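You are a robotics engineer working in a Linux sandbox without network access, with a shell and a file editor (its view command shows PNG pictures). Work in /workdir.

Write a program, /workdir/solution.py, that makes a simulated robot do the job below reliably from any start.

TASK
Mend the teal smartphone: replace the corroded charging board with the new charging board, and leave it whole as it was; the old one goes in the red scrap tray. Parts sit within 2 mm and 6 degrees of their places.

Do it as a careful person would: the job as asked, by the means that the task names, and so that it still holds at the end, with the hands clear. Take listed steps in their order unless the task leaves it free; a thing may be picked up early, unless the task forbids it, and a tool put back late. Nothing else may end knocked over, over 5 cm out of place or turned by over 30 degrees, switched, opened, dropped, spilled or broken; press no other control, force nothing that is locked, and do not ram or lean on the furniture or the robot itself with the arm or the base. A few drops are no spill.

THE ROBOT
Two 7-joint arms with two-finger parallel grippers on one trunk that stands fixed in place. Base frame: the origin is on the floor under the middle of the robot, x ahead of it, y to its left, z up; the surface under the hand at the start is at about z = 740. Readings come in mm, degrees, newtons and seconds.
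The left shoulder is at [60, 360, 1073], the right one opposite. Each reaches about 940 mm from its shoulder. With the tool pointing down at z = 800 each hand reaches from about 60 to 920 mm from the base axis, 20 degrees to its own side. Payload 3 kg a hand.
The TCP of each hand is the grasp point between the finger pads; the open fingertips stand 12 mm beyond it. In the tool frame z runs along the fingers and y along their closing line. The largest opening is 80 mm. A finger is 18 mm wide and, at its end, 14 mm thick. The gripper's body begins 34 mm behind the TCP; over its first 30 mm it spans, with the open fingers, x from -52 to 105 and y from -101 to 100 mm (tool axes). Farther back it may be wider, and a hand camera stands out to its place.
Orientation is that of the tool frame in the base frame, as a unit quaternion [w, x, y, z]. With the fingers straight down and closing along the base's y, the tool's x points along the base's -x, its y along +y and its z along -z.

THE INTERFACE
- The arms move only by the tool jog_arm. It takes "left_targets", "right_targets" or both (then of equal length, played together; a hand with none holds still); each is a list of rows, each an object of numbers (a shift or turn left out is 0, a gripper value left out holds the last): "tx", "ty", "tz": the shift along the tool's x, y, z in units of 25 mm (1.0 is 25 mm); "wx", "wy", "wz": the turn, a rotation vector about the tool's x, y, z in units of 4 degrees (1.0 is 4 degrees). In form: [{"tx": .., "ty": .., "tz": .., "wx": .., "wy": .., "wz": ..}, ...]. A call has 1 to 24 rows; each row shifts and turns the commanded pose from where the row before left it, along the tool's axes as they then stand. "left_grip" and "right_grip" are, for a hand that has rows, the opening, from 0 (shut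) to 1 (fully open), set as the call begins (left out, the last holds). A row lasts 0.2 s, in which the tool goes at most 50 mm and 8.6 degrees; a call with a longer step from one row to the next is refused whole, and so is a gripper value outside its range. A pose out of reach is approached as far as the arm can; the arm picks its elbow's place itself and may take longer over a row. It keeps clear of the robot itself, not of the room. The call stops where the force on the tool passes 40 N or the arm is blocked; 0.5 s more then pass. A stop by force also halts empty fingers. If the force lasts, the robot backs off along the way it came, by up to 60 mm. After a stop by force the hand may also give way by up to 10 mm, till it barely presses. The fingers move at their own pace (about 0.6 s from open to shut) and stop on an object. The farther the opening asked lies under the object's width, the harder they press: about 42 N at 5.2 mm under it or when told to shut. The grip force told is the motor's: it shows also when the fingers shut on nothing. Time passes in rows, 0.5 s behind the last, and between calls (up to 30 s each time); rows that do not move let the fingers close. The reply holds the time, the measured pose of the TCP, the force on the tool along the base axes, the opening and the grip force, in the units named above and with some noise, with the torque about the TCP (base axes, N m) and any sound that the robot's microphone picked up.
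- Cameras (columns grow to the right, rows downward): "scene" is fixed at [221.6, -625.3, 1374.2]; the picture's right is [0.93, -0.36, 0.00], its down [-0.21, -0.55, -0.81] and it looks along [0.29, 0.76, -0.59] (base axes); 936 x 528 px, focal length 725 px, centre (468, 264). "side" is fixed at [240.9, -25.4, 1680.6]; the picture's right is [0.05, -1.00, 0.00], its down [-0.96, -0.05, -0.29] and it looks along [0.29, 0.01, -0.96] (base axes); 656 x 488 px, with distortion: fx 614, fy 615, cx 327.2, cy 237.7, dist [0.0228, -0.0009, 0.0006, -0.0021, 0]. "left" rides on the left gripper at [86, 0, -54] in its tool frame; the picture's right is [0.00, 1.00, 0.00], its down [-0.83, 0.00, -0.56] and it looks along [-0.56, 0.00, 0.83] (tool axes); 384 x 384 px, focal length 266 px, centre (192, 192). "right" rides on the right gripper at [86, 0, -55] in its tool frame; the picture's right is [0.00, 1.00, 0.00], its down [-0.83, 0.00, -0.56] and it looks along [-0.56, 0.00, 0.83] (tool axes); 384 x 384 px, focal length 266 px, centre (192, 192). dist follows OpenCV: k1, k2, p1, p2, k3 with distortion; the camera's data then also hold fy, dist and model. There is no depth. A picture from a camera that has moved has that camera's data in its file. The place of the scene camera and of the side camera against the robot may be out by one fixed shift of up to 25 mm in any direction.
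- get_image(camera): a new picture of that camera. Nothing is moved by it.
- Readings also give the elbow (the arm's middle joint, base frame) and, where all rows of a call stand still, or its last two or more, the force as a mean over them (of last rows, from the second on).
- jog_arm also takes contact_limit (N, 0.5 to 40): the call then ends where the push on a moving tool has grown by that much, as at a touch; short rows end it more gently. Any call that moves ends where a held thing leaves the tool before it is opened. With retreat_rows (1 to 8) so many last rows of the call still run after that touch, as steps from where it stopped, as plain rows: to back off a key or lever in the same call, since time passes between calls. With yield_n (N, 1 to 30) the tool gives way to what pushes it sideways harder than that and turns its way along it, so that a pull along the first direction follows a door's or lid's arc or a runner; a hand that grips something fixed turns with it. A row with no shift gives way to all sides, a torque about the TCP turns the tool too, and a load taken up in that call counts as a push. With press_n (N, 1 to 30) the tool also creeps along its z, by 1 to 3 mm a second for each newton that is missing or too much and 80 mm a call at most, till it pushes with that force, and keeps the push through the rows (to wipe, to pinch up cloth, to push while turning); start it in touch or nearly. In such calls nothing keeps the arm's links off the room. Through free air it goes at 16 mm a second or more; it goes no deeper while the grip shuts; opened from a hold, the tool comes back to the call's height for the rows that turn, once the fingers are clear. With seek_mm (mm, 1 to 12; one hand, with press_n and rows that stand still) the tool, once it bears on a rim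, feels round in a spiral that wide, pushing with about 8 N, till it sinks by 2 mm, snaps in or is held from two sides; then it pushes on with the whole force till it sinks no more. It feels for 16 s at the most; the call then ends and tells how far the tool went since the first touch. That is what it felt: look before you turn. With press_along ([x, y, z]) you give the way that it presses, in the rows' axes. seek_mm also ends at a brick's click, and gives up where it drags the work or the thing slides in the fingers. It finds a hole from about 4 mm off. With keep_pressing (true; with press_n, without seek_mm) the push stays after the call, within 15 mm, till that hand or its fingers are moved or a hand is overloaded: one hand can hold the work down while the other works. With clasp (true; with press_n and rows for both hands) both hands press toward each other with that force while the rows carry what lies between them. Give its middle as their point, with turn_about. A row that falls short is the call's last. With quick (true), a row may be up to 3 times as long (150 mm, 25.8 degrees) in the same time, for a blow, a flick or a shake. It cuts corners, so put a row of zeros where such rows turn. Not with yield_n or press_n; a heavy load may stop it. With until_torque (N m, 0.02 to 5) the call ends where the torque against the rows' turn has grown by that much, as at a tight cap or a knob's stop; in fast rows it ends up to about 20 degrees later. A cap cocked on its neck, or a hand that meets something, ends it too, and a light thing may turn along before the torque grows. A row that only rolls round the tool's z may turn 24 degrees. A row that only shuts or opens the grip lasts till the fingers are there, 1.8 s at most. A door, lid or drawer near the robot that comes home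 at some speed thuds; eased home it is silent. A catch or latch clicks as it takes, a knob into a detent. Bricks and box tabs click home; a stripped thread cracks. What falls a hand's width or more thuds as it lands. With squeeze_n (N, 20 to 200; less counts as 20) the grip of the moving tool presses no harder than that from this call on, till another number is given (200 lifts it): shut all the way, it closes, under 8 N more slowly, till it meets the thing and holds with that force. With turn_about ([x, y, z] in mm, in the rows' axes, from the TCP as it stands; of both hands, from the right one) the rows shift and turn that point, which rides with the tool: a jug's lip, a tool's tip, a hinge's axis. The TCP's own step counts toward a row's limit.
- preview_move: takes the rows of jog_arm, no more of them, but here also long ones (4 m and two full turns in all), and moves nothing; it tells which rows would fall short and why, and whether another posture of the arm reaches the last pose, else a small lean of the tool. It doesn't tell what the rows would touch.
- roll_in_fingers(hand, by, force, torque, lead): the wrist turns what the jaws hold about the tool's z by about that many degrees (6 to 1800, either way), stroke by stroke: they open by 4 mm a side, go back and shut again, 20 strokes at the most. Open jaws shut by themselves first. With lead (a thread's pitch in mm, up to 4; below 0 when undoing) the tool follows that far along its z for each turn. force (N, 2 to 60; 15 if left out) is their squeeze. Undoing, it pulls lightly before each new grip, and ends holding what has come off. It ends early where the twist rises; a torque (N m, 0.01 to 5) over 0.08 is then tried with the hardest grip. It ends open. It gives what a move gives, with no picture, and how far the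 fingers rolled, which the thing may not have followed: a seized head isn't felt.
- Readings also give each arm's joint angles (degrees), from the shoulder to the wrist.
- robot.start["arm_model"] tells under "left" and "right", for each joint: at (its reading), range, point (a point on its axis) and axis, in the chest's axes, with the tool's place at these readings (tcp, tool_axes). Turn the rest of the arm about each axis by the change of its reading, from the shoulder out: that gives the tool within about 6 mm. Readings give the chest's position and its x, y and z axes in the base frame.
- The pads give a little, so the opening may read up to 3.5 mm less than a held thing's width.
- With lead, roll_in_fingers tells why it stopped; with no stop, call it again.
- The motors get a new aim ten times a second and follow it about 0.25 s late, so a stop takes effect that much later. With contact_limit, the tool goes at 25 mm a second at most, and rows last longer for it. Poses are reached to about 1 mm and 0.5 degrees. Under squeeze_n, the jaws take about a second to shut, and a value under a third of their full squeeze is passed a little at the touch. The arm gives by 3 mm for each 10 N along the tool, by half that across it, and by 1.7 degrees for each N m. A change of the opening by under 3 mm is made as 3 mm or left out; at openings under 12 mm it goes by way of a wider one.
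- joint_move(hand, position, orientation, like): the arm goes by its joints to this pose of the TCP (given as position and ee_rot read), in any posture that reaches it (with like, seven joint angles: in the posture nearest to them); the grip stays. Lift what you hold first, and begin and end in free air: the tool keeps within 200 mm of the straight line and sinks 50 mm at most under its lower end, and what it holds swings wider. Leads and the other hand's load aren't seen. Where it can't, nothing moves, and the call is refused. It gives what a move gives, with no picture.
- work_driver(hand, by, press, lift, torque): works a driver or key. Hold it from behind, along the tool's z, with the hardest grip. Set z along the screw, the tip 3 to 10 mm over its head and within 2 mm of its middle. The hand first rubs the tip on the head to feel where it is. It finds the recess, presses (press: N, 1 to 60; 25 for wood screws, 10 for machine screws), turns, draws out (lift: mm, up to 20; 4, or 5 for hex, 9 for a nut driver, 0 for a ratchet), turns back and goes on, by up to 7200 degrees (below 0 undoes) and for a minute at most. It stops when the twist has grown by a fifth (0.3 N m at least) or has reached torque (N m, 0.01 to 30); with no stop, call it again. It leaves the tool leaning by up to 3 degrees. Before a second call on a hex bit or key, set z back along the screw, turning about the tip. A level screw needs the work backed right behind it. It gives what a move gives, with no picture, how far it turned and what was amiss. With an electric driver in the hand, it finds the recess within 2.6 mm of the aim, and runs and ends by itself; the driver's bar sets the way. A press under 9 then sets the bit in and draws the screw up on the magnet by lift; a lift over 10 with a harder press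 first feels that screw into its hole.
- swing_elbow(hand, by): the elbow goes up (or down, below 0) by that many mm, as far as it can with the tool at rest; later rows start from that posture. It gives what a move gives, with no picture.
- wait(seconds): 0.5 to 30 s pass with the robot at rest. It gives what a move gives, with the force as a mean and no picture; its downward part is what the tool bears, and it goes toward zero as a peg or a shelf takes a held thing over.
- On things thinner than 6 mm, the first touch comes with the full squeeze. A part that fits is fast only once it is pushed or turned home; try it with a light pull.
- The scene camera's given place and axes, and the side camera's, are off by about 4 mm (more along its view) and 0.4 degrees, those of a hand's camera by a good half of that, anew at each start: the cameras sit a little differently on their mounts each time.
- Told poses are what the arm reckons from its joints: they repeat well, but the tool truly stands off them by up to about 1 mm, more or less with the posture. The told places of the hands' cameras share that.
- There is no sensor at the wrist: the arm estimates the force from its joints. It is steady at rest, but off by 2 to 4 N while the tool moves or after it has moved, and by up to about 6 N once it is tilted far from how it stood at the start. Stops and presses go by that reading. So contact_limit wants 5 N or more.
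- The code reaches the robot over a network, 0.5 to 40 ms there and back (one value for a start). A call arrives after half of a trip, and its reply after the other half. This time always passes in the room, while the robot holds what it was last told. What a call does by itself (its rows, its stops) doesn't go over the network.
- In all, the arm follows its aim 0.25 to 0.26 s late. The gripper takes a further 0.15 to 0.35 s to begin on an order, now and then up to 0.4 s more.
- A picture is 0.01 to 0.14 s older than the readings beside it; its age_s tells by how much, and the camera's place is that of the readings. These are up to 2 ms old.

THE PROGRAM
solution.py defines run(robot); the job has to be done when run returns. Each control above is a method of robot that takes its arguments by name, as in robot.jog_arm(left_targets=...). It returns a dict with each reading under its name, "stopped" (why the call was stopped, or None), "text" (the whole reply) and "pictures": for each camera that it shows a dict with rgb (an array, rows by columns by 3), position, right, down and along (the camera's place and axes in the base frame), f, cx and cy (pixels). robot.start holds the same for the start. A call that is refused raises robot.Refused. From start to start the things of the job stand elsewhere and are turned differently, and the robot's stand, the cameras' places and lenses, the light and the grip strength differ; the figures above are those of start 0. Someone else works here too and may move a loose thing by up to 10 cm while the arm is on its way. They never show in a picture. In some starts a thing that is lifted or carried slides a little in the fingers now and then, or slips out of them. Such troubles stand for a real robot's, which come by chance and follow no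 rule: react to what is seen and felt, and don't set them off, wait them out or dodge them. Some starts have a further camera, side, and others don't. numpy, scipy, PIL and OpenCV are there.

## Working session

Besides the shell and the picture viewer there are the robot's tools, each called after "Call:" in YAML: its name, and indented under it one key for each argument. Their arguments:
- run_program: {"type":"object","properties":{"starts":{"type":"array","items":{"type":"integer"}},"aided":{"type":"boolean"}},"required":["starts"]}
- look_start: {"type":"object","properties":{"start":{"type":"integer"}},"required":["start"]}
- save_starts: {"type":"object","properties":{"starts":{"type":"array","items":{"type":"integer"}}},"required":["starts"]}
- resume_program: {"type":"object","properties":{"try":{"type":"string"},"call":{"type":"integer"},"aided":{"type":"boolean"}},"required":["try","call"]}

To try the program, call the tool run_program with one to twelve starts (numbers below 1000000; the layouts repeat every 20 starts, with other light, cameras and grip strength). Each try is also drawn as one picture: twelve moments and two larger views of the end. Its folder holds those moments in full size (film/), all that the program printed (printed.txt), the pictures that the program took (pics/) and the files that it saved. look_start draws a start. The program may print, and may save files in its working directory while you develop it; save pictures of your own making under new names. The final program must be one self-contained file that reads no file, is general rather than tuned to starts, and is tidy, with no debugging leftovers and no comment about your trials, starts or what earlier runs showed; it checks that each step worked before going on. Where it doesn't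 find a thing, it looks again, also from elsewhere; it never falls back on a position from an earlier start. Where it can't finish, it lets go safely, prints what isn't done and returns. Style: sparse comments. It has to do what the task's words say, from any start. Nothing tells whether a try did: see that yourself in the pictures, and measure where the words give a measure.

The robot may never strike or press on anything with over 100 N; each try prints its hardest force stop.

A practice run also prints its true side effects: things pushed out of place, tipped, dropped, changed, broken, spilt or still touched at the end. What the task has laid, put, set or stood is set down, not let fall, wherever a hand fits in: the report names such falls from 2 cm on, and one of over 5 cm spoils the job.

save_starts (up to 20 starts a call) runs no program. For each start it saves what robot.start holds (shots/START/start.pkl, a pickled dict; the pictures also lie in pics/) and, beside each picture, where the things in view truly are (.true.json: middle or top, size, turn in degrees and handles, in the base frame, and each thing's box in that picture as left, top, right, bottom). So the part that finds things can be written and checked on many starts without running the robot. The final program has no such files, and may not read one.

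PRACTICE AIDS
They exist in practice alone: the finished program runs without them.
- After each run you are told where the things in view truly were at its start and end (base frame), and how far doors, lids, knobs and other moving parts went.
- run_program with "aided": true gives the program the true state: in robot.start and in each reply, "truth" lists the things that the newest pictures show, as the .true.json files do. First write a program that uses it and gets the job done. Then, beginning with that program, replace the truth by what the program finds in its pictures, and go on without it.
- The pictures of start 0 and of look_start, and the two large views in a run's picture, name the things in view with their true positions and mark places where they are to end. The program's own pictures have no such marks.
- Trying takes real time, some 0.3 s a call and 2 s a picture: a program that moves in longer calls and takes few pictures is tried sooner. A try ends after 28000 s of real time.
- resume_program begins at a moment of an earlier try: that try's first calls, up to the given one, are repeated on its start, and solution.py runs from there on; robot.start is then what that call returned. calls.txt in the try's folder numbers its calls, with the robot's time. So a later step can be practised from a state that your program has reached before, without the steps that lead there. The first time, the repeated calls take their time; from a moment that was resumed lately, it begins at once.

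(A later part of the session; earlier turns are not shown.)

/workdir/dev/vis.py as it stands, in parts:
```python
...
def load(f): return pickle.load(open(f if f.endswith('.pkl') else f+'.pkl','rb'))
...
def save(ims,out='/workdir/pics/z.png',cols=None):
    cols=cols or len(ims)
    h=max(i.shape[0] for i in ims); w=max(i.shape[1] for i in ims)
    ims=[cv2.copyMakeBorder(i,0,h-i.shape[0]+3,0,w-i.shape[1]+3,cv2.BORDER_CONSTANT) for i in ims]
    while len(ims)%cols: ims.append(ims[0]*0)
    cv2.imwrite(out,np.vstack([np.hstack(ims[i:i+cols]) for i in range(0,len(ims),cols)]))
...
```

```bash
cd /workdir; ls; ls dev runs; cat dev/core.py; cat dev/lib.py
```

```text
dev
pics
runs
shots
solution.py
start0
dev:
bundle.py
core.py
e1.py
e2.py
e3.py
e4.py
e5.py
e6.py
e7.py
e8.py
e9.py
lib.py
mk.sh
mont.py
t1.py
vis.py

runs:
002_start0
003_start0
004_start0
005_start0
006_start0
007_start0
008_start0
009_start0
010_start0
010_start13
010_start14
010_start3
010_start4
010_start7
import math

import cv2
import numpy as np
from scipy.spatial.transform import Rotation


def pose(x=0.0, y=0.0, z=0.0, yaw=0.0):
    T = np.eye(4)
    T[:3, :3] = Rotation.from_euler("z", yaw, degrees=True).as_matrix()
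    T[:3, 3] = x, y, z
    return T


def nudged(T, step):
    """T shifted by step[:3] and turned about its own origin by step[3:] (degrees), in base axes."""
    out = T.copy()
    out[:3, :3] = Rotation.from_rotvec(step[3:], degrees=True).as_matrix() @ T[:3, :3]
    out[:3, 3] += step[:3]
    return out


def gap(T, origin):
    turn = Rotation.from_matrix(T[:3, :3] @ origin[:3, :3].T).as_rotvec(degrees=True)
    return np.r_[T[:3, 3] - origin[:3, 3], turn]


def apply(T, points):
    return np.asarray(points, float) @ T[:3, :3].T + T[:3, 3]


def yaw_of(T):
    return math.degrees(math.atan2(T[1, 0], T[0, 0]))


def tilt_of(T):
    return math.degrees(math.acos(np.clip(T[2, 2], -1, 1)))


inv = np.linalg.inv

DARK, LIGHT = (-1, -1, -1), (1, 1, 1)
TEAL, BLUE, GOLD, ORANGE, RED = (-1.4, 0.8, 0.6), (-1, -0.2, 1.2), (1, 0.8, -0.7), (1, 0.1, -0.7), (0.6, -1, -0.8)


def edge(a, b, out, tone, drop=0.0, count=None):
    """Rows of point, direction, outward normal, colour step to the inside and wall height."""
    a, b = np.array(a, float), np.array(b, float)
    length = np.linalg.norm(b - a)
    count = count or int(np.clip(length, 2, 10 + length / 4))
    points = a + np.outer((np.arange(count) + 0.5) / count, b - a)
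    rest = np.r_[(b - a) / length, out, np.array(tone) / np.linalg.norm(tone), drop]
    return np.hstack([points, np.tile(rest, (count, 1))])


def rect(x0, x1, y0, y1, z, tone, drop=0.0, corner=0.6, sides="nfrl", counts=None):
    c = corner
    lines = {"n": ((x0, y0 + c), (x0, y1 - c), (-1, 0)), "f": ((x1, y0 + c), (x1, y1 - c), (1, 0)),
             "r": ((x0 + c, y0), (x1 - c, y0), (0, -1)), "l": ((x0 + c, y1), (x1 - c, y1), (0, 1))}
    return np.vstack([edge((*lines[k][0], z), (*lines[k][1], z), (*lines[k][2], 0), tone, drop, counts and counts[k]) for k in sides])


def disc(x, y, z, radius, tone, count=6):
    rows = []
    for a in np.arange(count) * 2 * math.pi / count + math.pi / 2:
        out = np.array([math.cos(a), math.sin(a), 0])
        mid, side = (x, y, z) + radius * out, 0.1 * np.array([-out[1], out[0], 0])
        rows.append(edge(mid - side, mid + side, out, tone, count=1))
    return np.vstack(rows)


def finger_edges(width, g):
    rows = []
    for s in (1, -1):
        y = s * width / 2
        rows += [edge((g[0], y + s * g[1], -4), (g[0], y + s * g[2], 9), (0, s, 0), DARK, count=14),
                 edge((7, y + s * g[3], g[4]), (-7, y + s * g[5], g[4]), (0, s, 0), DARK, count=14),
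                 edge((9, y + s * 1.5, 12), (9, y + s * 7.5, 12), (0, 0, 1), DARK, count=8),
                 edge((-9, y + s * 1.5, g[6]), (-9, y + s * 7.5, g[6]), (0, 0, -1), DARK, count=8)]
    return np.vstack(rows)


class View:
    def __init__(self, picture, tool=None, width=None):
        self.rgb = cv2.GaussianBlur(picture["rgb"].astype(np.float32), (0, 0), 0.6)
        self.f, self.centre = picture["f"], np.array([picture["cx"], picture["cy"]])
        self.T = np.eye(4)
        axes = np.column_stack([picture[k] for k in ("right", "down", "along")])
        self.T[:3, :3] = Rotation.from_matrix(axes).as_matrix()
        self.T[:3, 3] = picture["position"]
        self.tool, self.width = tool, width
        self.hidden = np.zeros(self.rgb.shape[:2], np.uint8)

    def project(self, points):
        q = (points - self.T[:3, 3]) @ self.T[:3, :3]
        return self.f * q[..., :2] / np.maximum(q[..., 2:], 1.0) + self.centre - 0.5

    def hide(self, corners):
        cv2.fillConvexPoly(self.hidden, cv2.convexHull(np.round(self.project(corners)).astype(np.int32)), 1)

    def hide_fingers(self):
        for s in (1, -1):
            rings = [[(x, s * (self.width / 2 + y), z) for x in (-w, w) for y in ys]
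                     for z, w, ys in ((12.6, 9.6, (0.3, 15)), (-6.6, 9.6, (0.3, 16)), (-34, 13, (13, 30)))]
            self.hide(apply(self.tool, rings[0] + rings[1]))
            self.hide(apply(self.tool, [(x, y + s * 8 * (abs(y) < self.width / 2 + 5), z) for x, y, z in rings[1]] + rings[2]))

    def sees(self, uv):
        h, w = self.hidden.shape
        u, v = np.round(uv[..., 0]).astype(int), np.round(uv[..., 1]).astype(int)
        inside = (u > 3) & (u < w - 4) & (v > 3) & (v < h - 4)
        return inside & (self.hidden[v.clip(0, h - 1), u.clip(0, w - 1)] == 0)

    def sample(self, uv):
        uv = uv.astype(np.float32)
        return cv2.remap(self.rgb, uv[..., 0], uv[..., 1], cv2.INTER_CUBIC, borderMode=cv2.BORDER_REPLICATE)

    def outline(self, edges, T):
        """Edge points as seen from here: a wall that faces the camera ends at its foot."""
        R = T[:3, :3]
        points, along, out = apply(T, edges[:, :3]), edges[:, 3:6] @ R.T, edges[:, 6:9] @ R.T
        facing = ((self.T[:3, 3] - points) * out).sum(1) > 0
        points -= np.outer(facing * edges[:, 12], R[:, 2])
        uv = self.project(points)
        tangent = self.project(points + 0.1 * along) - uv
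        tangent /= np.linalg.norm(tangent, axis=1, keepdims=True) + 1e-9
        normal = tangent[:, ::-1] * (1, -1)
        normal *= np.sign(((self.project(points + 0.1 * out) - uv) * normal).sum(1))[:, None]
        return points, uv, normal, tangent

    def match(self, edges, T, reach):
        """For each edge point, how far outward (px) the picture's edge lies, and its weight."""
        points, uv, normal, tangent = self.outline(edges, T)
        ks = np.arange(-reach - 1, reach + 1.1, 0.5)
        line = uv[:, None] + ks[None, :, None] * normal[:, None]
        colour = (self.sample(line + 0.5 * tangent[:, None]) + self.sample(line - 0.5 * tangent[:, None])) / 2
        level = np.einsum("nkc,nc->nk", colour, edges[:, 9:12])
        step, ks = level[:, :-2] - level[:, 2:], ks[1:-1]
        mid = step[:, 1:-1]
        peaks = np.where((mid >= step[:, :-2]) & (mid > step[:, 2:]), mid, 0)
        i = (peaks * np.exp(-0.7 * (ks[1:-1] / reach) ** 2)).argmax(1)
        n = np.arange(len(uv))
        a, b, c = step[n, i], step[n, i + 1], step[n, i + 2]
        offset = ks[i + 1] + 0.25 * np.clip((c - a) / np.maximum(2 * b - a - c, 1e-6), -1, 1)
        seen = self.sees(uv) & self.sees(uv + 2 * normal) & self.sees(uv - 2 * normal)
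        return points, uv, normal, offset, np.clip((peaks[n, i] - 2.5) / 10, 0, 1) * seen, seen

    def fit(self, edges, guess, spread, reaches=(6, 4, 2.5, 1.5, 1.5)):
        """Pose near guess that puts the edges on the picture's, and the share of them that agree."""
        T, prior = guess.copy(), 1 / np.asarray(spread, float) ** 2
        for reach in reaches:
            points, uv, normal, offset, weight, seen = self.match(edges, T, reach)
            slope = np.stack([((self.project(points + 0.01 * e) - uv) * normal).sum(1) * 100 for e in np.eye(3)], 1)
            J = np.hstack([slope, np.radians(np.cross(points - T[:3, 3], slope))])
            step, error = np.zeros(6), gap(T, guess)
            for scale in np.array([2, 1, 0.6, 0.4, 0.3]) * reach:
                w = weight / (1 + ((offset - J @ step) / scale) ** 2) ** 2
                step = np.linalg.solve(J.T * w @ J + np.diag(prior), J.T * w @ offset - prior * error)
            T = nudged(T, step)
        agree = (weight > 0.15) & (np.abs(offset - J @ step) < 0.8)
        return T, agree.sum() / max(seen.sum(), 0.35 * len(edges))
import math, json, pickle
import numpy as np
import cv2
from scipy.spatial.transform import Rotation as Rot

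DOWN = np.diag([-1.0, 1.0, -1.0])
def rz(a): return Rot.from_euler('z', a, degrees=True).as_matrix()
def ry(a): return Rot.from_euler('y', a, degrees=True).as_matrix()
def rx(a): return Rot.from_euler('x', a, degrees=True).as_matrix()
def q2m(q): return Rot.from_quat([q[1], q[2], q[3], q[0]]).as_matrix()

class Arm:
    def __init__(s, robot, side):
        s.r, s.side = robot, side
        s.take(robot.start)
        s.cp, s.cR = s.p.copy(), s.R.copy()
    def take(s, rep):
        s.rep = rep
        k = s.side
        s.p = np.array(rep[k + '_position'], float)
        s.R = q2m(rep[k + '_ee_rot'])
        s.F = np.array(rep[k + '_ft_force'], float)
        s.T = np.array(rep[k + '_ft_torque'], float)
        s.w = rep[k + '_gripper_width']
        s.gf = rep[k + '_gripper_force']
        return rep
    def show(s, tag=''):
        e = Rot.from_matrix(s.R @ DOWN.T).as_rotvec(degrees=True)
        print(tag, 't', s.rep['t'], 'p', s.p, 'rot', e.round(2), 'F', s.F, 'T', s.T, 'w', s.w, s.gf, 'stop', s.rep['stopped'], s.rep.get('sound', ''))
    def jog(s, rows, grip=None, **kw):
        kw[s.side + '_targets'] = rows
        if grip is not None: kw[s.side + '_grip'] = float(grip) / 80
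        return s.take(s.r.jog_arm(**kw))
    def go(s, p, R=None, grip=None, step=40, n=None, still=0, **kw):
        p = np.array(p, float)
        R = s.cR if R is None else R
        rv = Rot.from_matrix(s.cR.T @ R).as_rotvec()
        d = p - s.cp
        n = n or max(1, math.ceil(np.linalg.norm(d) / step), math.ceil(np.degrees(np.linalg.norm(rv)) / 7.5))
        rows = []
        for i in range(n):
            Ri = s.cR @ Rot.from_rotvec(rv * i / n).as_matrix()
            rows.append(dict(zip(('tx', 'ty', 'tz', 'wx', 'wy', 'wz'), map(float, (*(Ri.T @ d / n / 25), *(np.degrees(rv) / n / 4))))))
        rows += [{'tx': 0.0}] * still
        for i in range(0, len(rows), 24):
            rep = s.jog(rows[i:i + 24], grip, **kw)
            if rep['stopped']: break
        if rep['stopped'] or 'press_n' in kw:
            u = d / np.linalg.norm(d) if np.linalg.norm(d) > 1e-6 else np.array([0, 0, 1.])
            s.cp = s.cp + u * ((s.p - s.cp) @ u)
        else:
            s.cp = p
        s.cR = R
        return rep
    def up(s, dz, **kw): return s.go(s.cp + [0, 0, dz], **kw)
    def settle(s, p, R=None, tol=0.2, tries=4):
        p = np.array(p, float); c = p.copy()
        for i in range(tries):
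            s.go(c + [0, 0, 3], R); s.go(c, R, n=2)
            e = p - s.p
            if np.abs(e[:2]).max() <= tol: break
            c[:2] += e[:2] * 0.8
        return i
    def grip(s, w, **kw):
        return s.jog([{'tx': 0.0}], w, **kw)
    def pic(s, name=None, cam=None):
        cam = cam or s.side
        p = s.r.get_image(camera=cam)['pictures'][cam]
        if name:
            cv2.imwrite(name + '.png', p['rgb'][:, :, ::-1])
            pickle.dump(dict(p, tcp=s.p, R=s.R, w=s.w), open(name + '.pkl', 'wb'))
        return p
    def view(s, target, dist, R):
        along = R @ np.array([-0.563, 0, 0.826])
        cam = np.array(target, float) - along * dist
        return s.go(cam - R @ np.array([86, 0, -54.]), R)

def truth(rep, *names):
    for o in rep.get('truth', []):
        if not names or any(n in o['name'] for n in names): print('   ', {k: v for k, v in o.items() if k != 'box'})
def extra(rep):
    x = [l for l in rep['text'].split('\n') if not l.startswith(('left', 'right', 'chest', 't:', 'truth'))]
    if x: print('    >>', x)
Z = {'tx': 0.0}
TOP = ry(34.3) @ DOWN
def heard(L): return [l for l in L.rep['text'].split('\n') if 'heard' in l]
```

```bash
cd /workdir; cat dev/e9.py; cat dev/bundle.py; cat dev/vis.py; cat dev/mont.py; cat dev/t1.py; ls runs/010_start3
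```

```text
def run(robot):
    L = Arm(robot, 'left'); Rr = Arm(robot, 'right')
    Rr.go([400, -450, 1060]); L.take(Rr.rep)
    o = [t for t in robot.start['truth'] if 'clamped' in t['name']][0]['centre']
    o = np.array([o[0], o[1], 0.]); print(o)
    S = rz(-90) @ DOWN
    def at(name, p, R=DOWN, **kw):
        L.go(o + p, R, **kw); L.pic(name)
    def take(name, x, y, z, w, R=DOWN):
        at(name + '_over', [x, y, z + 22], R, grip=w)
        L.go(o + [x, y, z], n=3); L.grip(0); L.pic(name + '_grip'); L.show(name)
        L.up(9, n=4); print(heard(L)); L.pic(name + '_hover'); L.up(10)
    def put(name, x, y, z, w, R=DOWN):
        at(name + '_mat', [x, y, 796], R)
        L.go(o + [x, y, z + 4]); L.up(-8, n=6, contact_limit=5); L.show('put'); L.grip(w); L.up(24); L.pic(name + '_laid'); L.go(o + [x, y, 800])
    L.go([*(o[:2] + [-30, 135]), L.cp[2]], DOWN)
    at('fin80', [-30, 135, 830])
    at('fin30', [-30, 135, 830], grip=30, still=2)
    at('closed_far', [0, 0, 850], grip=80)
    at('closed_top', [30, 0, 840], TOP)
    at('closed_side', [-20, 0, 820], S)
    take('housing', 0, 0, 777.8, 76); put('housing', 10, 130, 760, 76)
    at('open_top', [20, 0, 815], TOP)
    take('battery', -9, 0, 778.3, 56); put('battery', 10, 235, 765.5, 56)
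    at('battery_top', [50, 235, 800], TOP)
    take('speaker', -49, 0, 778.3, 60); put('speaker', -104, 235, 766.3, 60)
    at('speaker_top', [-60, 235, 795], TOP)
    at('old_top', [0, 0, 810], TOP)
    take('old', -50.6, 0, 778, 26, S); put('old', -115, 135, 766, 26, S)
    at('bare_top', [0, 0, 810], TOP)
    at('new_top', [-10, -135, 805], TOP)
    take('new', -50, -135, 765.6, 26, S)
    L.go(o + [-50, -135, 796])
    at('new_in', [-50.6, 0, 796], S); at('new_in2', [-50.6, 0, 786], S)
from core import *
import core, pickle, glob, os, json, sys
from vis import load, save
from scipy.optimize import least_squares
def tool_of(c):
    T=np.eye(4); T[:3,:3]=c['R']; T[:3,3]=c['tcp']; return T
def draw(v,items,s=3,box=None):
    im=cv2.resize(v.rgb.clip(0,255).astype(np.uint8)[:,:,::-1],None,fx=s,fy=s,interpolation=cv2.INTER_CUBIC)
    im[cv2.resize(v.hidden,None,fx=s,fy=s,interpolation=cv2.INTER_NEAREST)>0,0]//=2
    for e,T in items:
        p,uv,n,off,w,seen=v.match(e,T,1.5)
        for a,o,ww,se in zip(uv,off,w,seen):
            if se: cv2.circle(im,tuple(np.round((a+.5)*s-.5).astype(int)),1,(0,255,0) if ww>.15 and abs(o)<.8 else (0,0,255),-1)
    if box: im=im[box[1]*s:box[3]*s,box[0]*s:box[2]*s]
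    return im[::-1,::-1].copy()
if __name__=='__main__':
    g=np.array([9,9.3,8.3,8.6,-6,8.6,-6.])
    runs=sorted(glob.glob('../runs/010_start*'))
    for it in range(4):
        data=[]
        for r in runs:
            T0=None
            for n in ('fin80','fin30'):
                c=load(r+'/'+n); v=View(c); tool=tool_of(c)
                e=finger_edges(c['w'],g)
                T,sc=v.fit(e,tool,[4,4,4,.2,.2,.2],(14,10,6,4,2.5,1.5,1.5))
                p,uv,nn,off,w,seen=v.match(e,T,2.5)
                data.append((runs.index(r),v,tool,c['w'],uv+nn*off[:,None],nn,w))
                if it==3: print(r,n,c['w'],gap(inv(tool)@T,np.eye(4)).round(2),round(sc,2))
        def res(x):
            out=[]
            for k,v,tool,wd,m,nn,w in data:
                T=tool@nudged(np.eye(4),x[7+6*k:13+6*k])
                uv=v.project(apply(T,finger_edges(wd,x[:7])[:,:3]))
                out.append(((m-uv)*nn).sum(1)*w)
            out.append((x[7:].reshape(-1,6)/[3,3,3,.2,.2,.2]).ravel()*.5)
            return np.concatenate(out)
        s=least_squares(res,np.r_[g,np.zeros(6*len(runs))],loss='soft_l1',f_scale=.4); g=s.x[:7]; print(g.round(2),np.std(s.fun).round(3))
    print(s.x[7:].reshape(-1,6).round(2))
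    ims=[]
    for k,v,tool,wd,*_ in data[:4]:
        T=tool@nudged(np.eye(4),s.x[7+6*k:13+6*k]); v.tool=T; v.width=wd
        a=draw(v,[(finger_edges(wd,g),T)],2,(0,240,384,384)); v.hide_fingers(); ims+=[a,draw(v,[],2,(0,240,384,384))]
    save(ims,cols=2)
import numpy as np,cv2,pickle
def load(f): return pickle.load(open(f if f.endswith('.pkl') else f+'.pkl','rb'))
def proj(c,P):
    d=np.asarray(P,float)-c['position']
    z=d@c['along']
    return np.stack([c['cx']+c['f']*(d@c['right'])/z,c['cy']+c['f']*(d@c['down'])/z],-1)
def ortho(c,cx,cy,z,hx,hy,res=0.125,grid=10):
    xs=cx+hx-np.arange(int(2*hx/res)+1)*res; ys=cy+hy-np.arange(int(2*hy/res)+1)*res
    X,Y=np.meshgrid(xs,ys,indexing='ij')
    uv=(proj(c,np.stack([X,Y,X*0+z],-1))-0.5).astype(np.float32)
    im=cv2.remap(np.ascontiguousarray(c['rgb'][:,:,::-1]),uv[...,0],uv[...,1],cv2.INTER_CUBIC)
    if grid:
        for x in np.arange(-(hx//grid)*grid,hx+.1,grid):
            r=int(round((hx-x)/res)); cv2.line(im,(0,r),(12,r),(0,255,255),1); cv2.putText(im,f'{x:g}',(14,r+4),0,0.4,(0,255,255),1)
        for y in np.arange(-(hy//grid)*grid,hy+.1,grid):
            r=int(round((hy-y)/res)); cv2.line(im,(r,0),(r,12),(0,255,255),1); cv2.putText(im,f'{y:g}',(r-8,24),0,0.4,(0,255,255),1)
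            for x in np.arange(-(hx//grid)*grid,hx+.1,grid):
                cv2.circle(im,(r,int(round((hx-x)/res))),1,(0,255,255),-1)
    return im
def save(ims,out='/workdir/pics/z.png',cols=None):
    cols=cols or len(ims)
    h=max(i.shape[0] for i in ims); w=max(i.shape[1] for i in ims)
    ims=[cv2.copyMakeBorder(i,0,h-i.shape[0]+3,0,w-i.shape[1]+3,cv2.BORDER_CONSTANT) for i in ims]
    while len(ims)%cols: ims.append(ims[0]*0)
    cv2.imwrite(out,np.vstack([np.hstack(ims[i:i+cols]) for i in range(0,len(ims),cols)]))
def wall(c,o,u,hu,z0,z1,res=0.125):
    o=np.array([*o,0.]);u=np.array([*u,0.])
    us=np.arange(-hu,hu+1e-6,res); zs=np.arange(z1,z0-1e-6,-res)
    P=o+us[None,:,None]*u+zs[:,None,None]*np.array([0,0,1.])
    uv=(proj(c,P)-0.5).astype(np.float32)
    im=cv2.remap(np.ascontiguousarray(c['rgb'][:,:,::-1]),uv[...,0],uv[...,1],cv2.INTER_CUBIC)
    for z in range(int(z0),int(z1)+1,2):
        r=int(round((z1-z)/res)); cv2.line(im,(0,r),(12,r),(0,255,255),1); cv2.putText(im,f'{z}',(14,r+4),0,0.35,(0,255,255),1)
    for y in np.arange(-(hu//10)*10,hu+.1,10):
        r=int(round((hu+y)/res)); cv2.line(im,(r,0),(r,12),(0,255,255),1); cv2.putText(im,f'{y:g}',(r-8,24),0,0.4,(0,255,255),1)
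    return im
import sys,cv2,numpy as np,glob
def mont(files,out='/workdir/pics/z.png',s=1.6,cols=3,flip=True,crop=None):
    ims=[]
    for f in files:
        im=cv2.imread(f)
        if crop: im=im[crop[1]:crop[3],crop[0]:crop[2]]
        im=cv2.resize(im,None,fx=s,fy=s,interpolation=cv2.INTER_CUBIC)
        if flip: im=im[::-1,::-1].copy()
        cv2.putText(im,f.split('/')[-1][:-4],(5,18),0,0.6,(0,255,255),2)
        ims.append(im)
    while len(ims)%cols: ims.append(ims[0]*0)
    cv2.imwrite(out,np.vstack([np.hstack(ims[i:i+cols]) for i in range(0,len(ims),cols)]))
if __name__=='__main__':
    mont(sys.argv[3:],s=float(sys.argv[1]),cols=int(sys.argv[2]))
from bundle import *
from lib import q2m
for s in range(0,20,3):
    d=pickle.load(open(f'../shots/{s}/start.pkl','rb'))
    for h in ('left','right'):
        T=np.eye(4);T[:3,:3]=q2m(d[h+'_ee_rot']);T[:3,3]=d[h+'_position']
        M=inv(T)@View(d['pictures'][h]).T
        print(s,h,M[:3,3].round(2),M[:3,2].round(4),M[:3,0].round(4))
for n in ['fin80','closed_top','closed_side','old_grip','new_in']:
    c=load('../runs/010_start7/'+n); M=inv(tool_of(c))@View(c).T; print(n,M[:3,3].round(2),M[:3,2].round(4),M[:3,0].round(4),c['age_s'])
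bare_top.pkl
bare_top.png
battery_grip.pkl
battery_grip.png
battery_hover.pkl
battery_hover.png
battery_laid.pkl
battery_laid.png
battery_mat.pkl
battery_mat.png
battery_over.pkl
battery_over.png
battery_top.pkl
battery_top.png
calls.txt
closed_far.pkl
closed_far.png
closed_side.pkl
closed_side.png
closed_top.pkl
closed_top.png
film
film.png
fin30.pkl
fin30.png
fin80.pkl
fin80.png
housing_grip.pkl
housing_grip.png
housing_hover.pkl
housing_hover.png
housing_laid.pkl
housing_laid.png
housing_mat.pkl
housing_mat.png
housing_over.pkl
housing_over.png
new_grip.pkl
new_grip.png
new_hover.pkl
new_hover.png
new_in.pkl
new_in.png
new_in2.pkl
new_in2.png
new_over.pkl
new_over.png
new_top.pkl
new_top.png
old_grip.pkl
old_grip.png
old_hover.pkl
old_hover.png
old_laid.pkl
old_laid.png
old_mat.pkl
old_mat.png
old_over.pkl
old_over.png
old_top.pkl
old_top.png
open_top.pkl
open_top.png
pics
printed.txt
solution.py
speaker_grip.pkl
speaker_grip.png
speaker_hover.pkl
speaker_hover.png
speaker_laid.pkl
speaker_laid.png
speaker_mat.pkl
speaker_mat.png
speaker_over.pkl
speaker_over.png
speaker_top.pkl
speaker_top.png
```

```bash
cd /workdir/runs/010_start3; python3 ../../dev/mont.py 1.25 4 closed_far.png closed_top.png closed_side.png housing_over.png housing_grip.png housing_hover.png housing_mat.png housing_laid.png open_top.png battery_over.png battery_grip.png battery_hover.png; cp /workdir/pics/z.png /workdir/pics/z1.png; python3 ../../dev/mont.py 1.25 4 battery_mat.png battery_laid.png speaker_over.png speaker_grip.png speaker_hover.png speaker_mat.png old_over.png old_grip.png old_hover.png new_over.png new_in.png new_in2.png; cp /workdir/pics/z.png /workdir/pics/z2.png
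```

```text
(no output)
```

View /workdir/pics/z1.png

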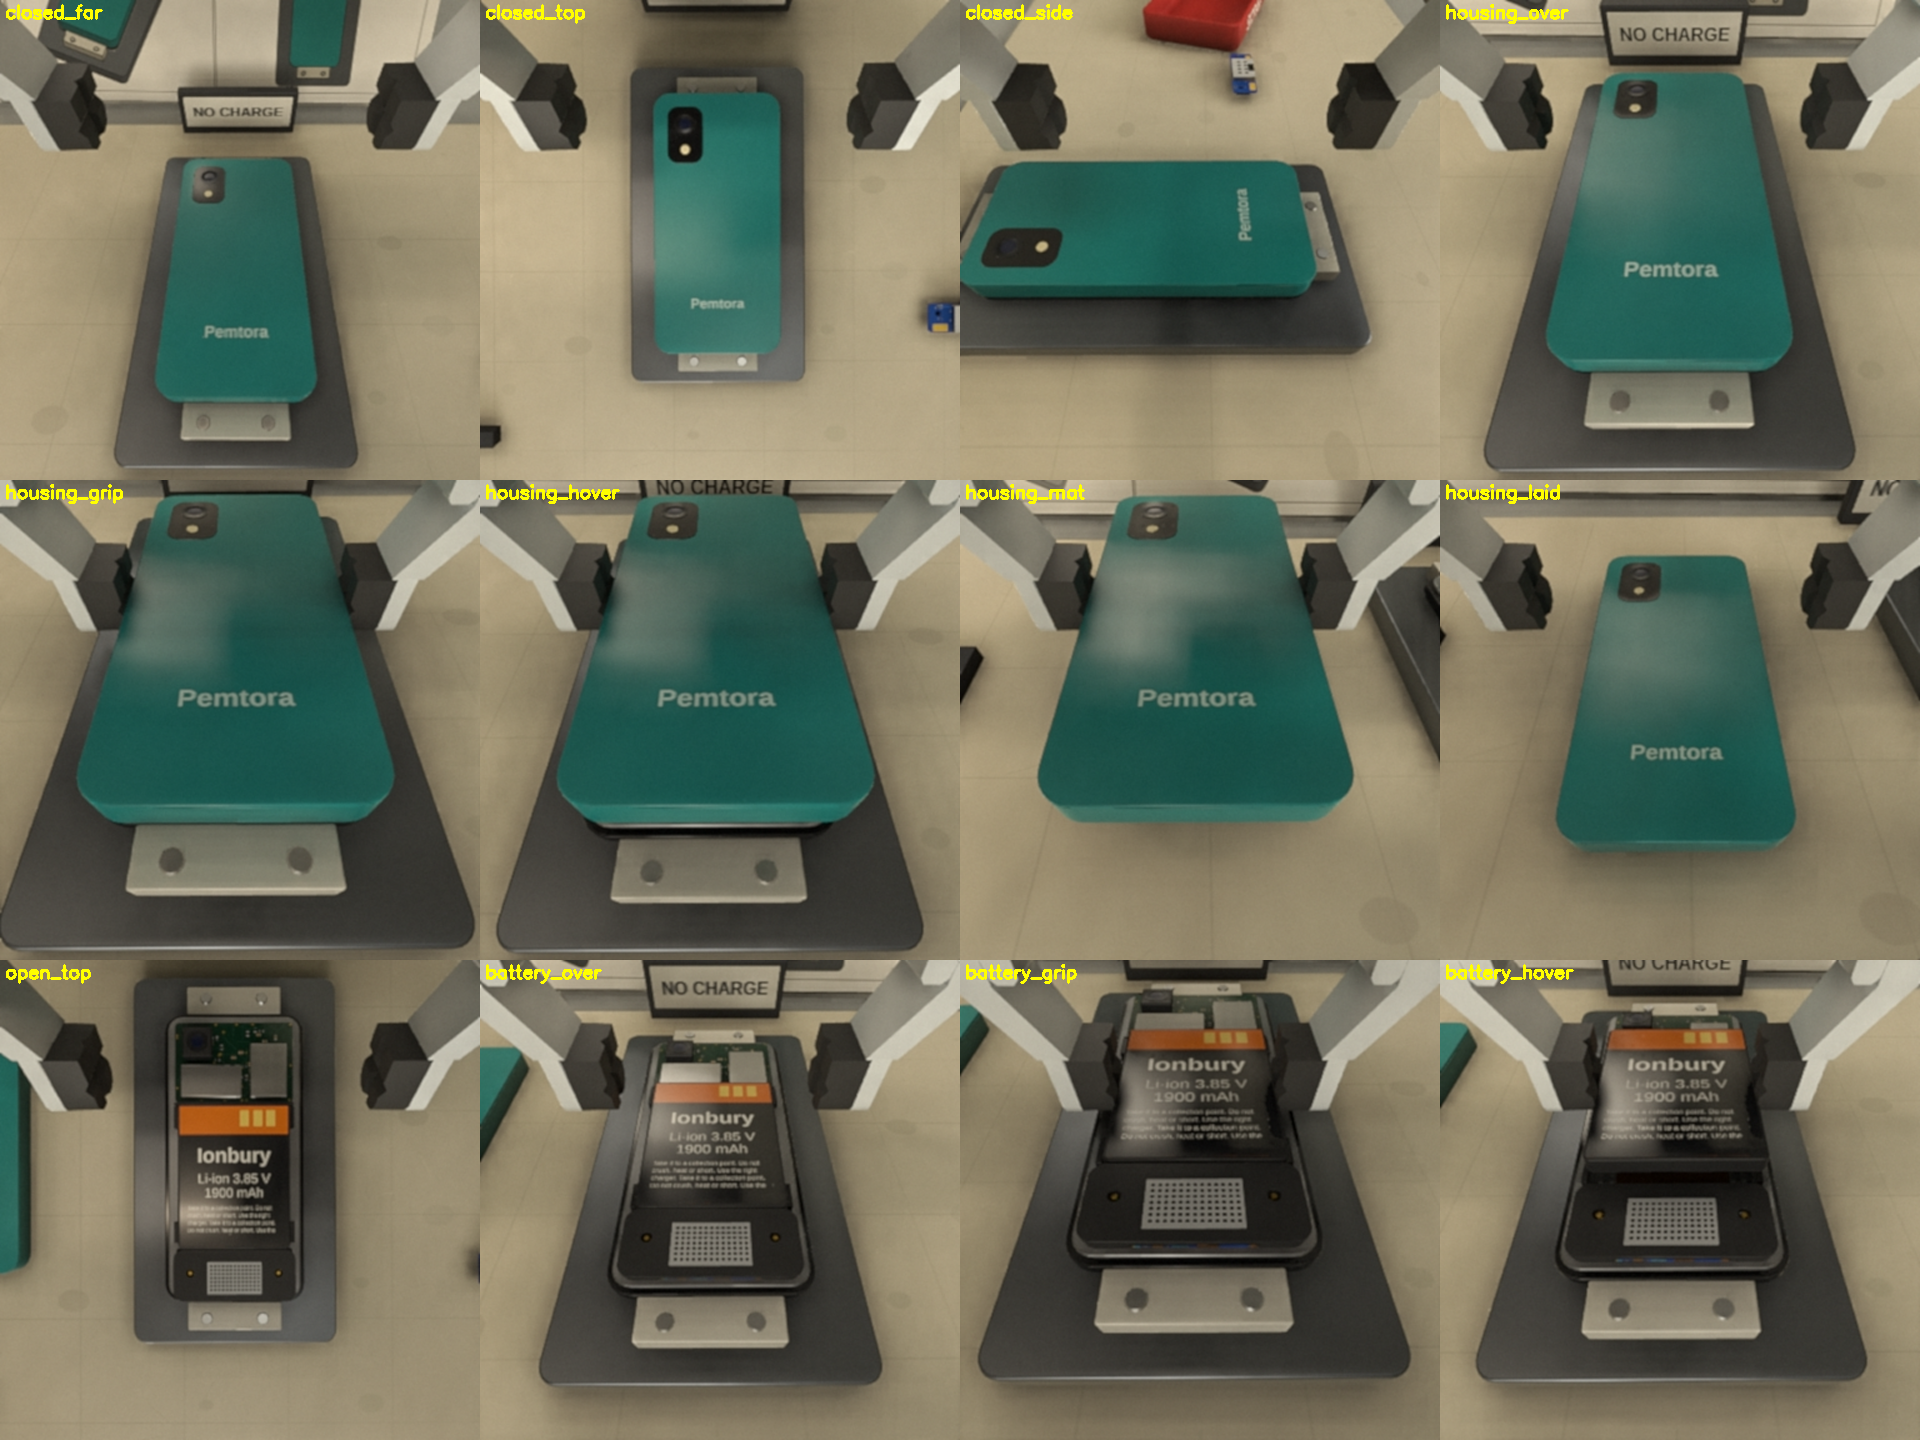

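View /workdir/pics/z2.png

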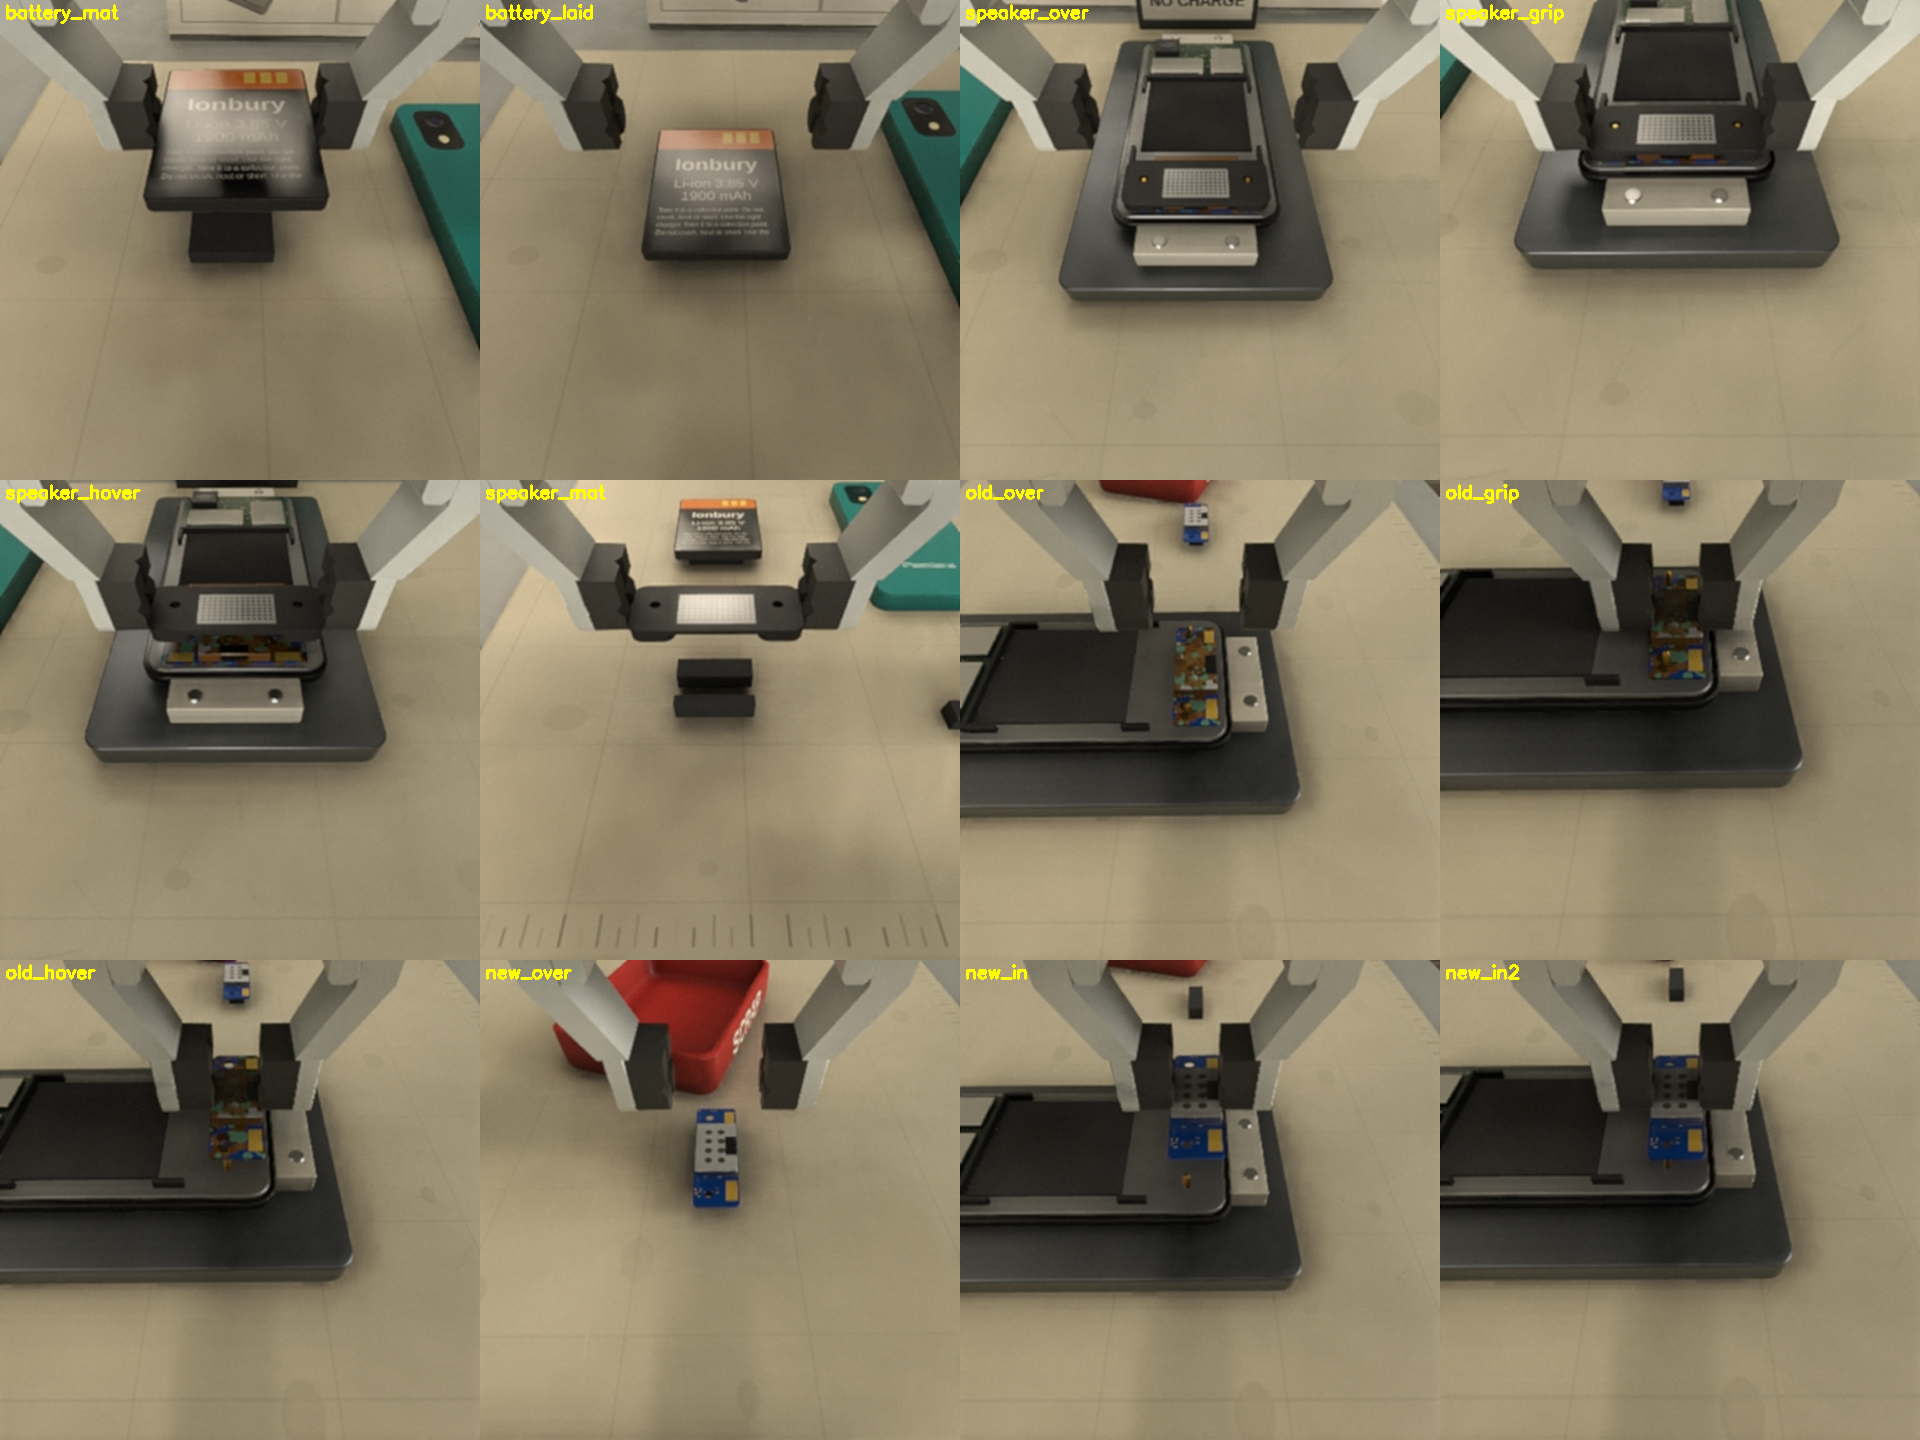

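View /workdir/start0/pics/000_scene.png

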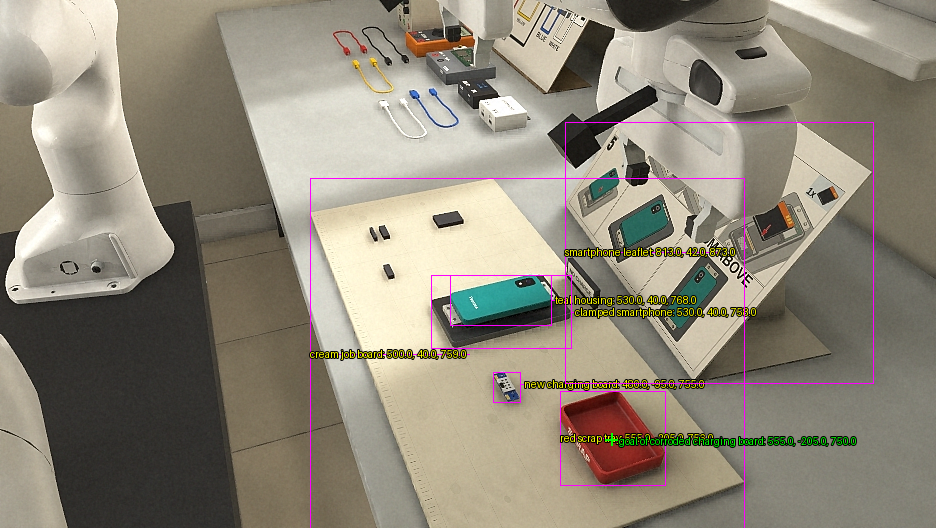

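```bash
cd /workdir/dev; cat > t2.py <<'E'
from bundle import *
ims=[]
for r,n in (('3','fin80'),('4','fin80'),('7','fin30'),('13','fin30')):
    c=load(f'../runs/010_start{r}/{n}')
    im=c['rgb'][:,:,::-1]
    x0=20 if n=='fin80' else 90
    a=cv2.resize(im[245:365,x0:x0+110],None,fx=7,fy=7,interpolation=cv2.INTER_CUBIC)
    for u in range(0,110,10): cv2.putText(a,str(u+x0),(u*7,12),0,.4,(0,0,255)); cv2.line(a,(u*7,0),(u*7,20),(0,0,255))
    for v in range(5,120,10): cv2.putText(a,str(v+245),(0,v*7),0,.4,(0,0,255)); cv2.line(a,(0,v*7),(20,v*7),(0,0,255))
    ims.append(a); print(c['w'],c['f'],c['cx'],c.keys())
save(ims,cols=2)
E
python3 t2.py
```

```text
80.0 265.5 192.0 dict_keys(['position', 'right', 'down', 'along', 'f', 'cx', 'cy', 'age_s', 'rgb', 'tcp', 'R', 'w'])
80.0 265.5 192.0 dict_keys(['position', 'right', 'down', 'along', 'f', 'cx', 'cy', 'age_s', 'rgb', 'tcp', 'R', 'w'])
30.2 265.5 192.0 dict_keys(['position', 'right', 'down', 'along', 'f', 'cx', 'cy', 'age_s', 'rgb', 'tcp', 'R', 'w'])
29.5 265.5 192.0 dict_keys(['position', 'right', 'down', 'along', 'f', 'cx', 'cy', 'age_s', 'rgb', 'tcp', 'R', 'w'])
```

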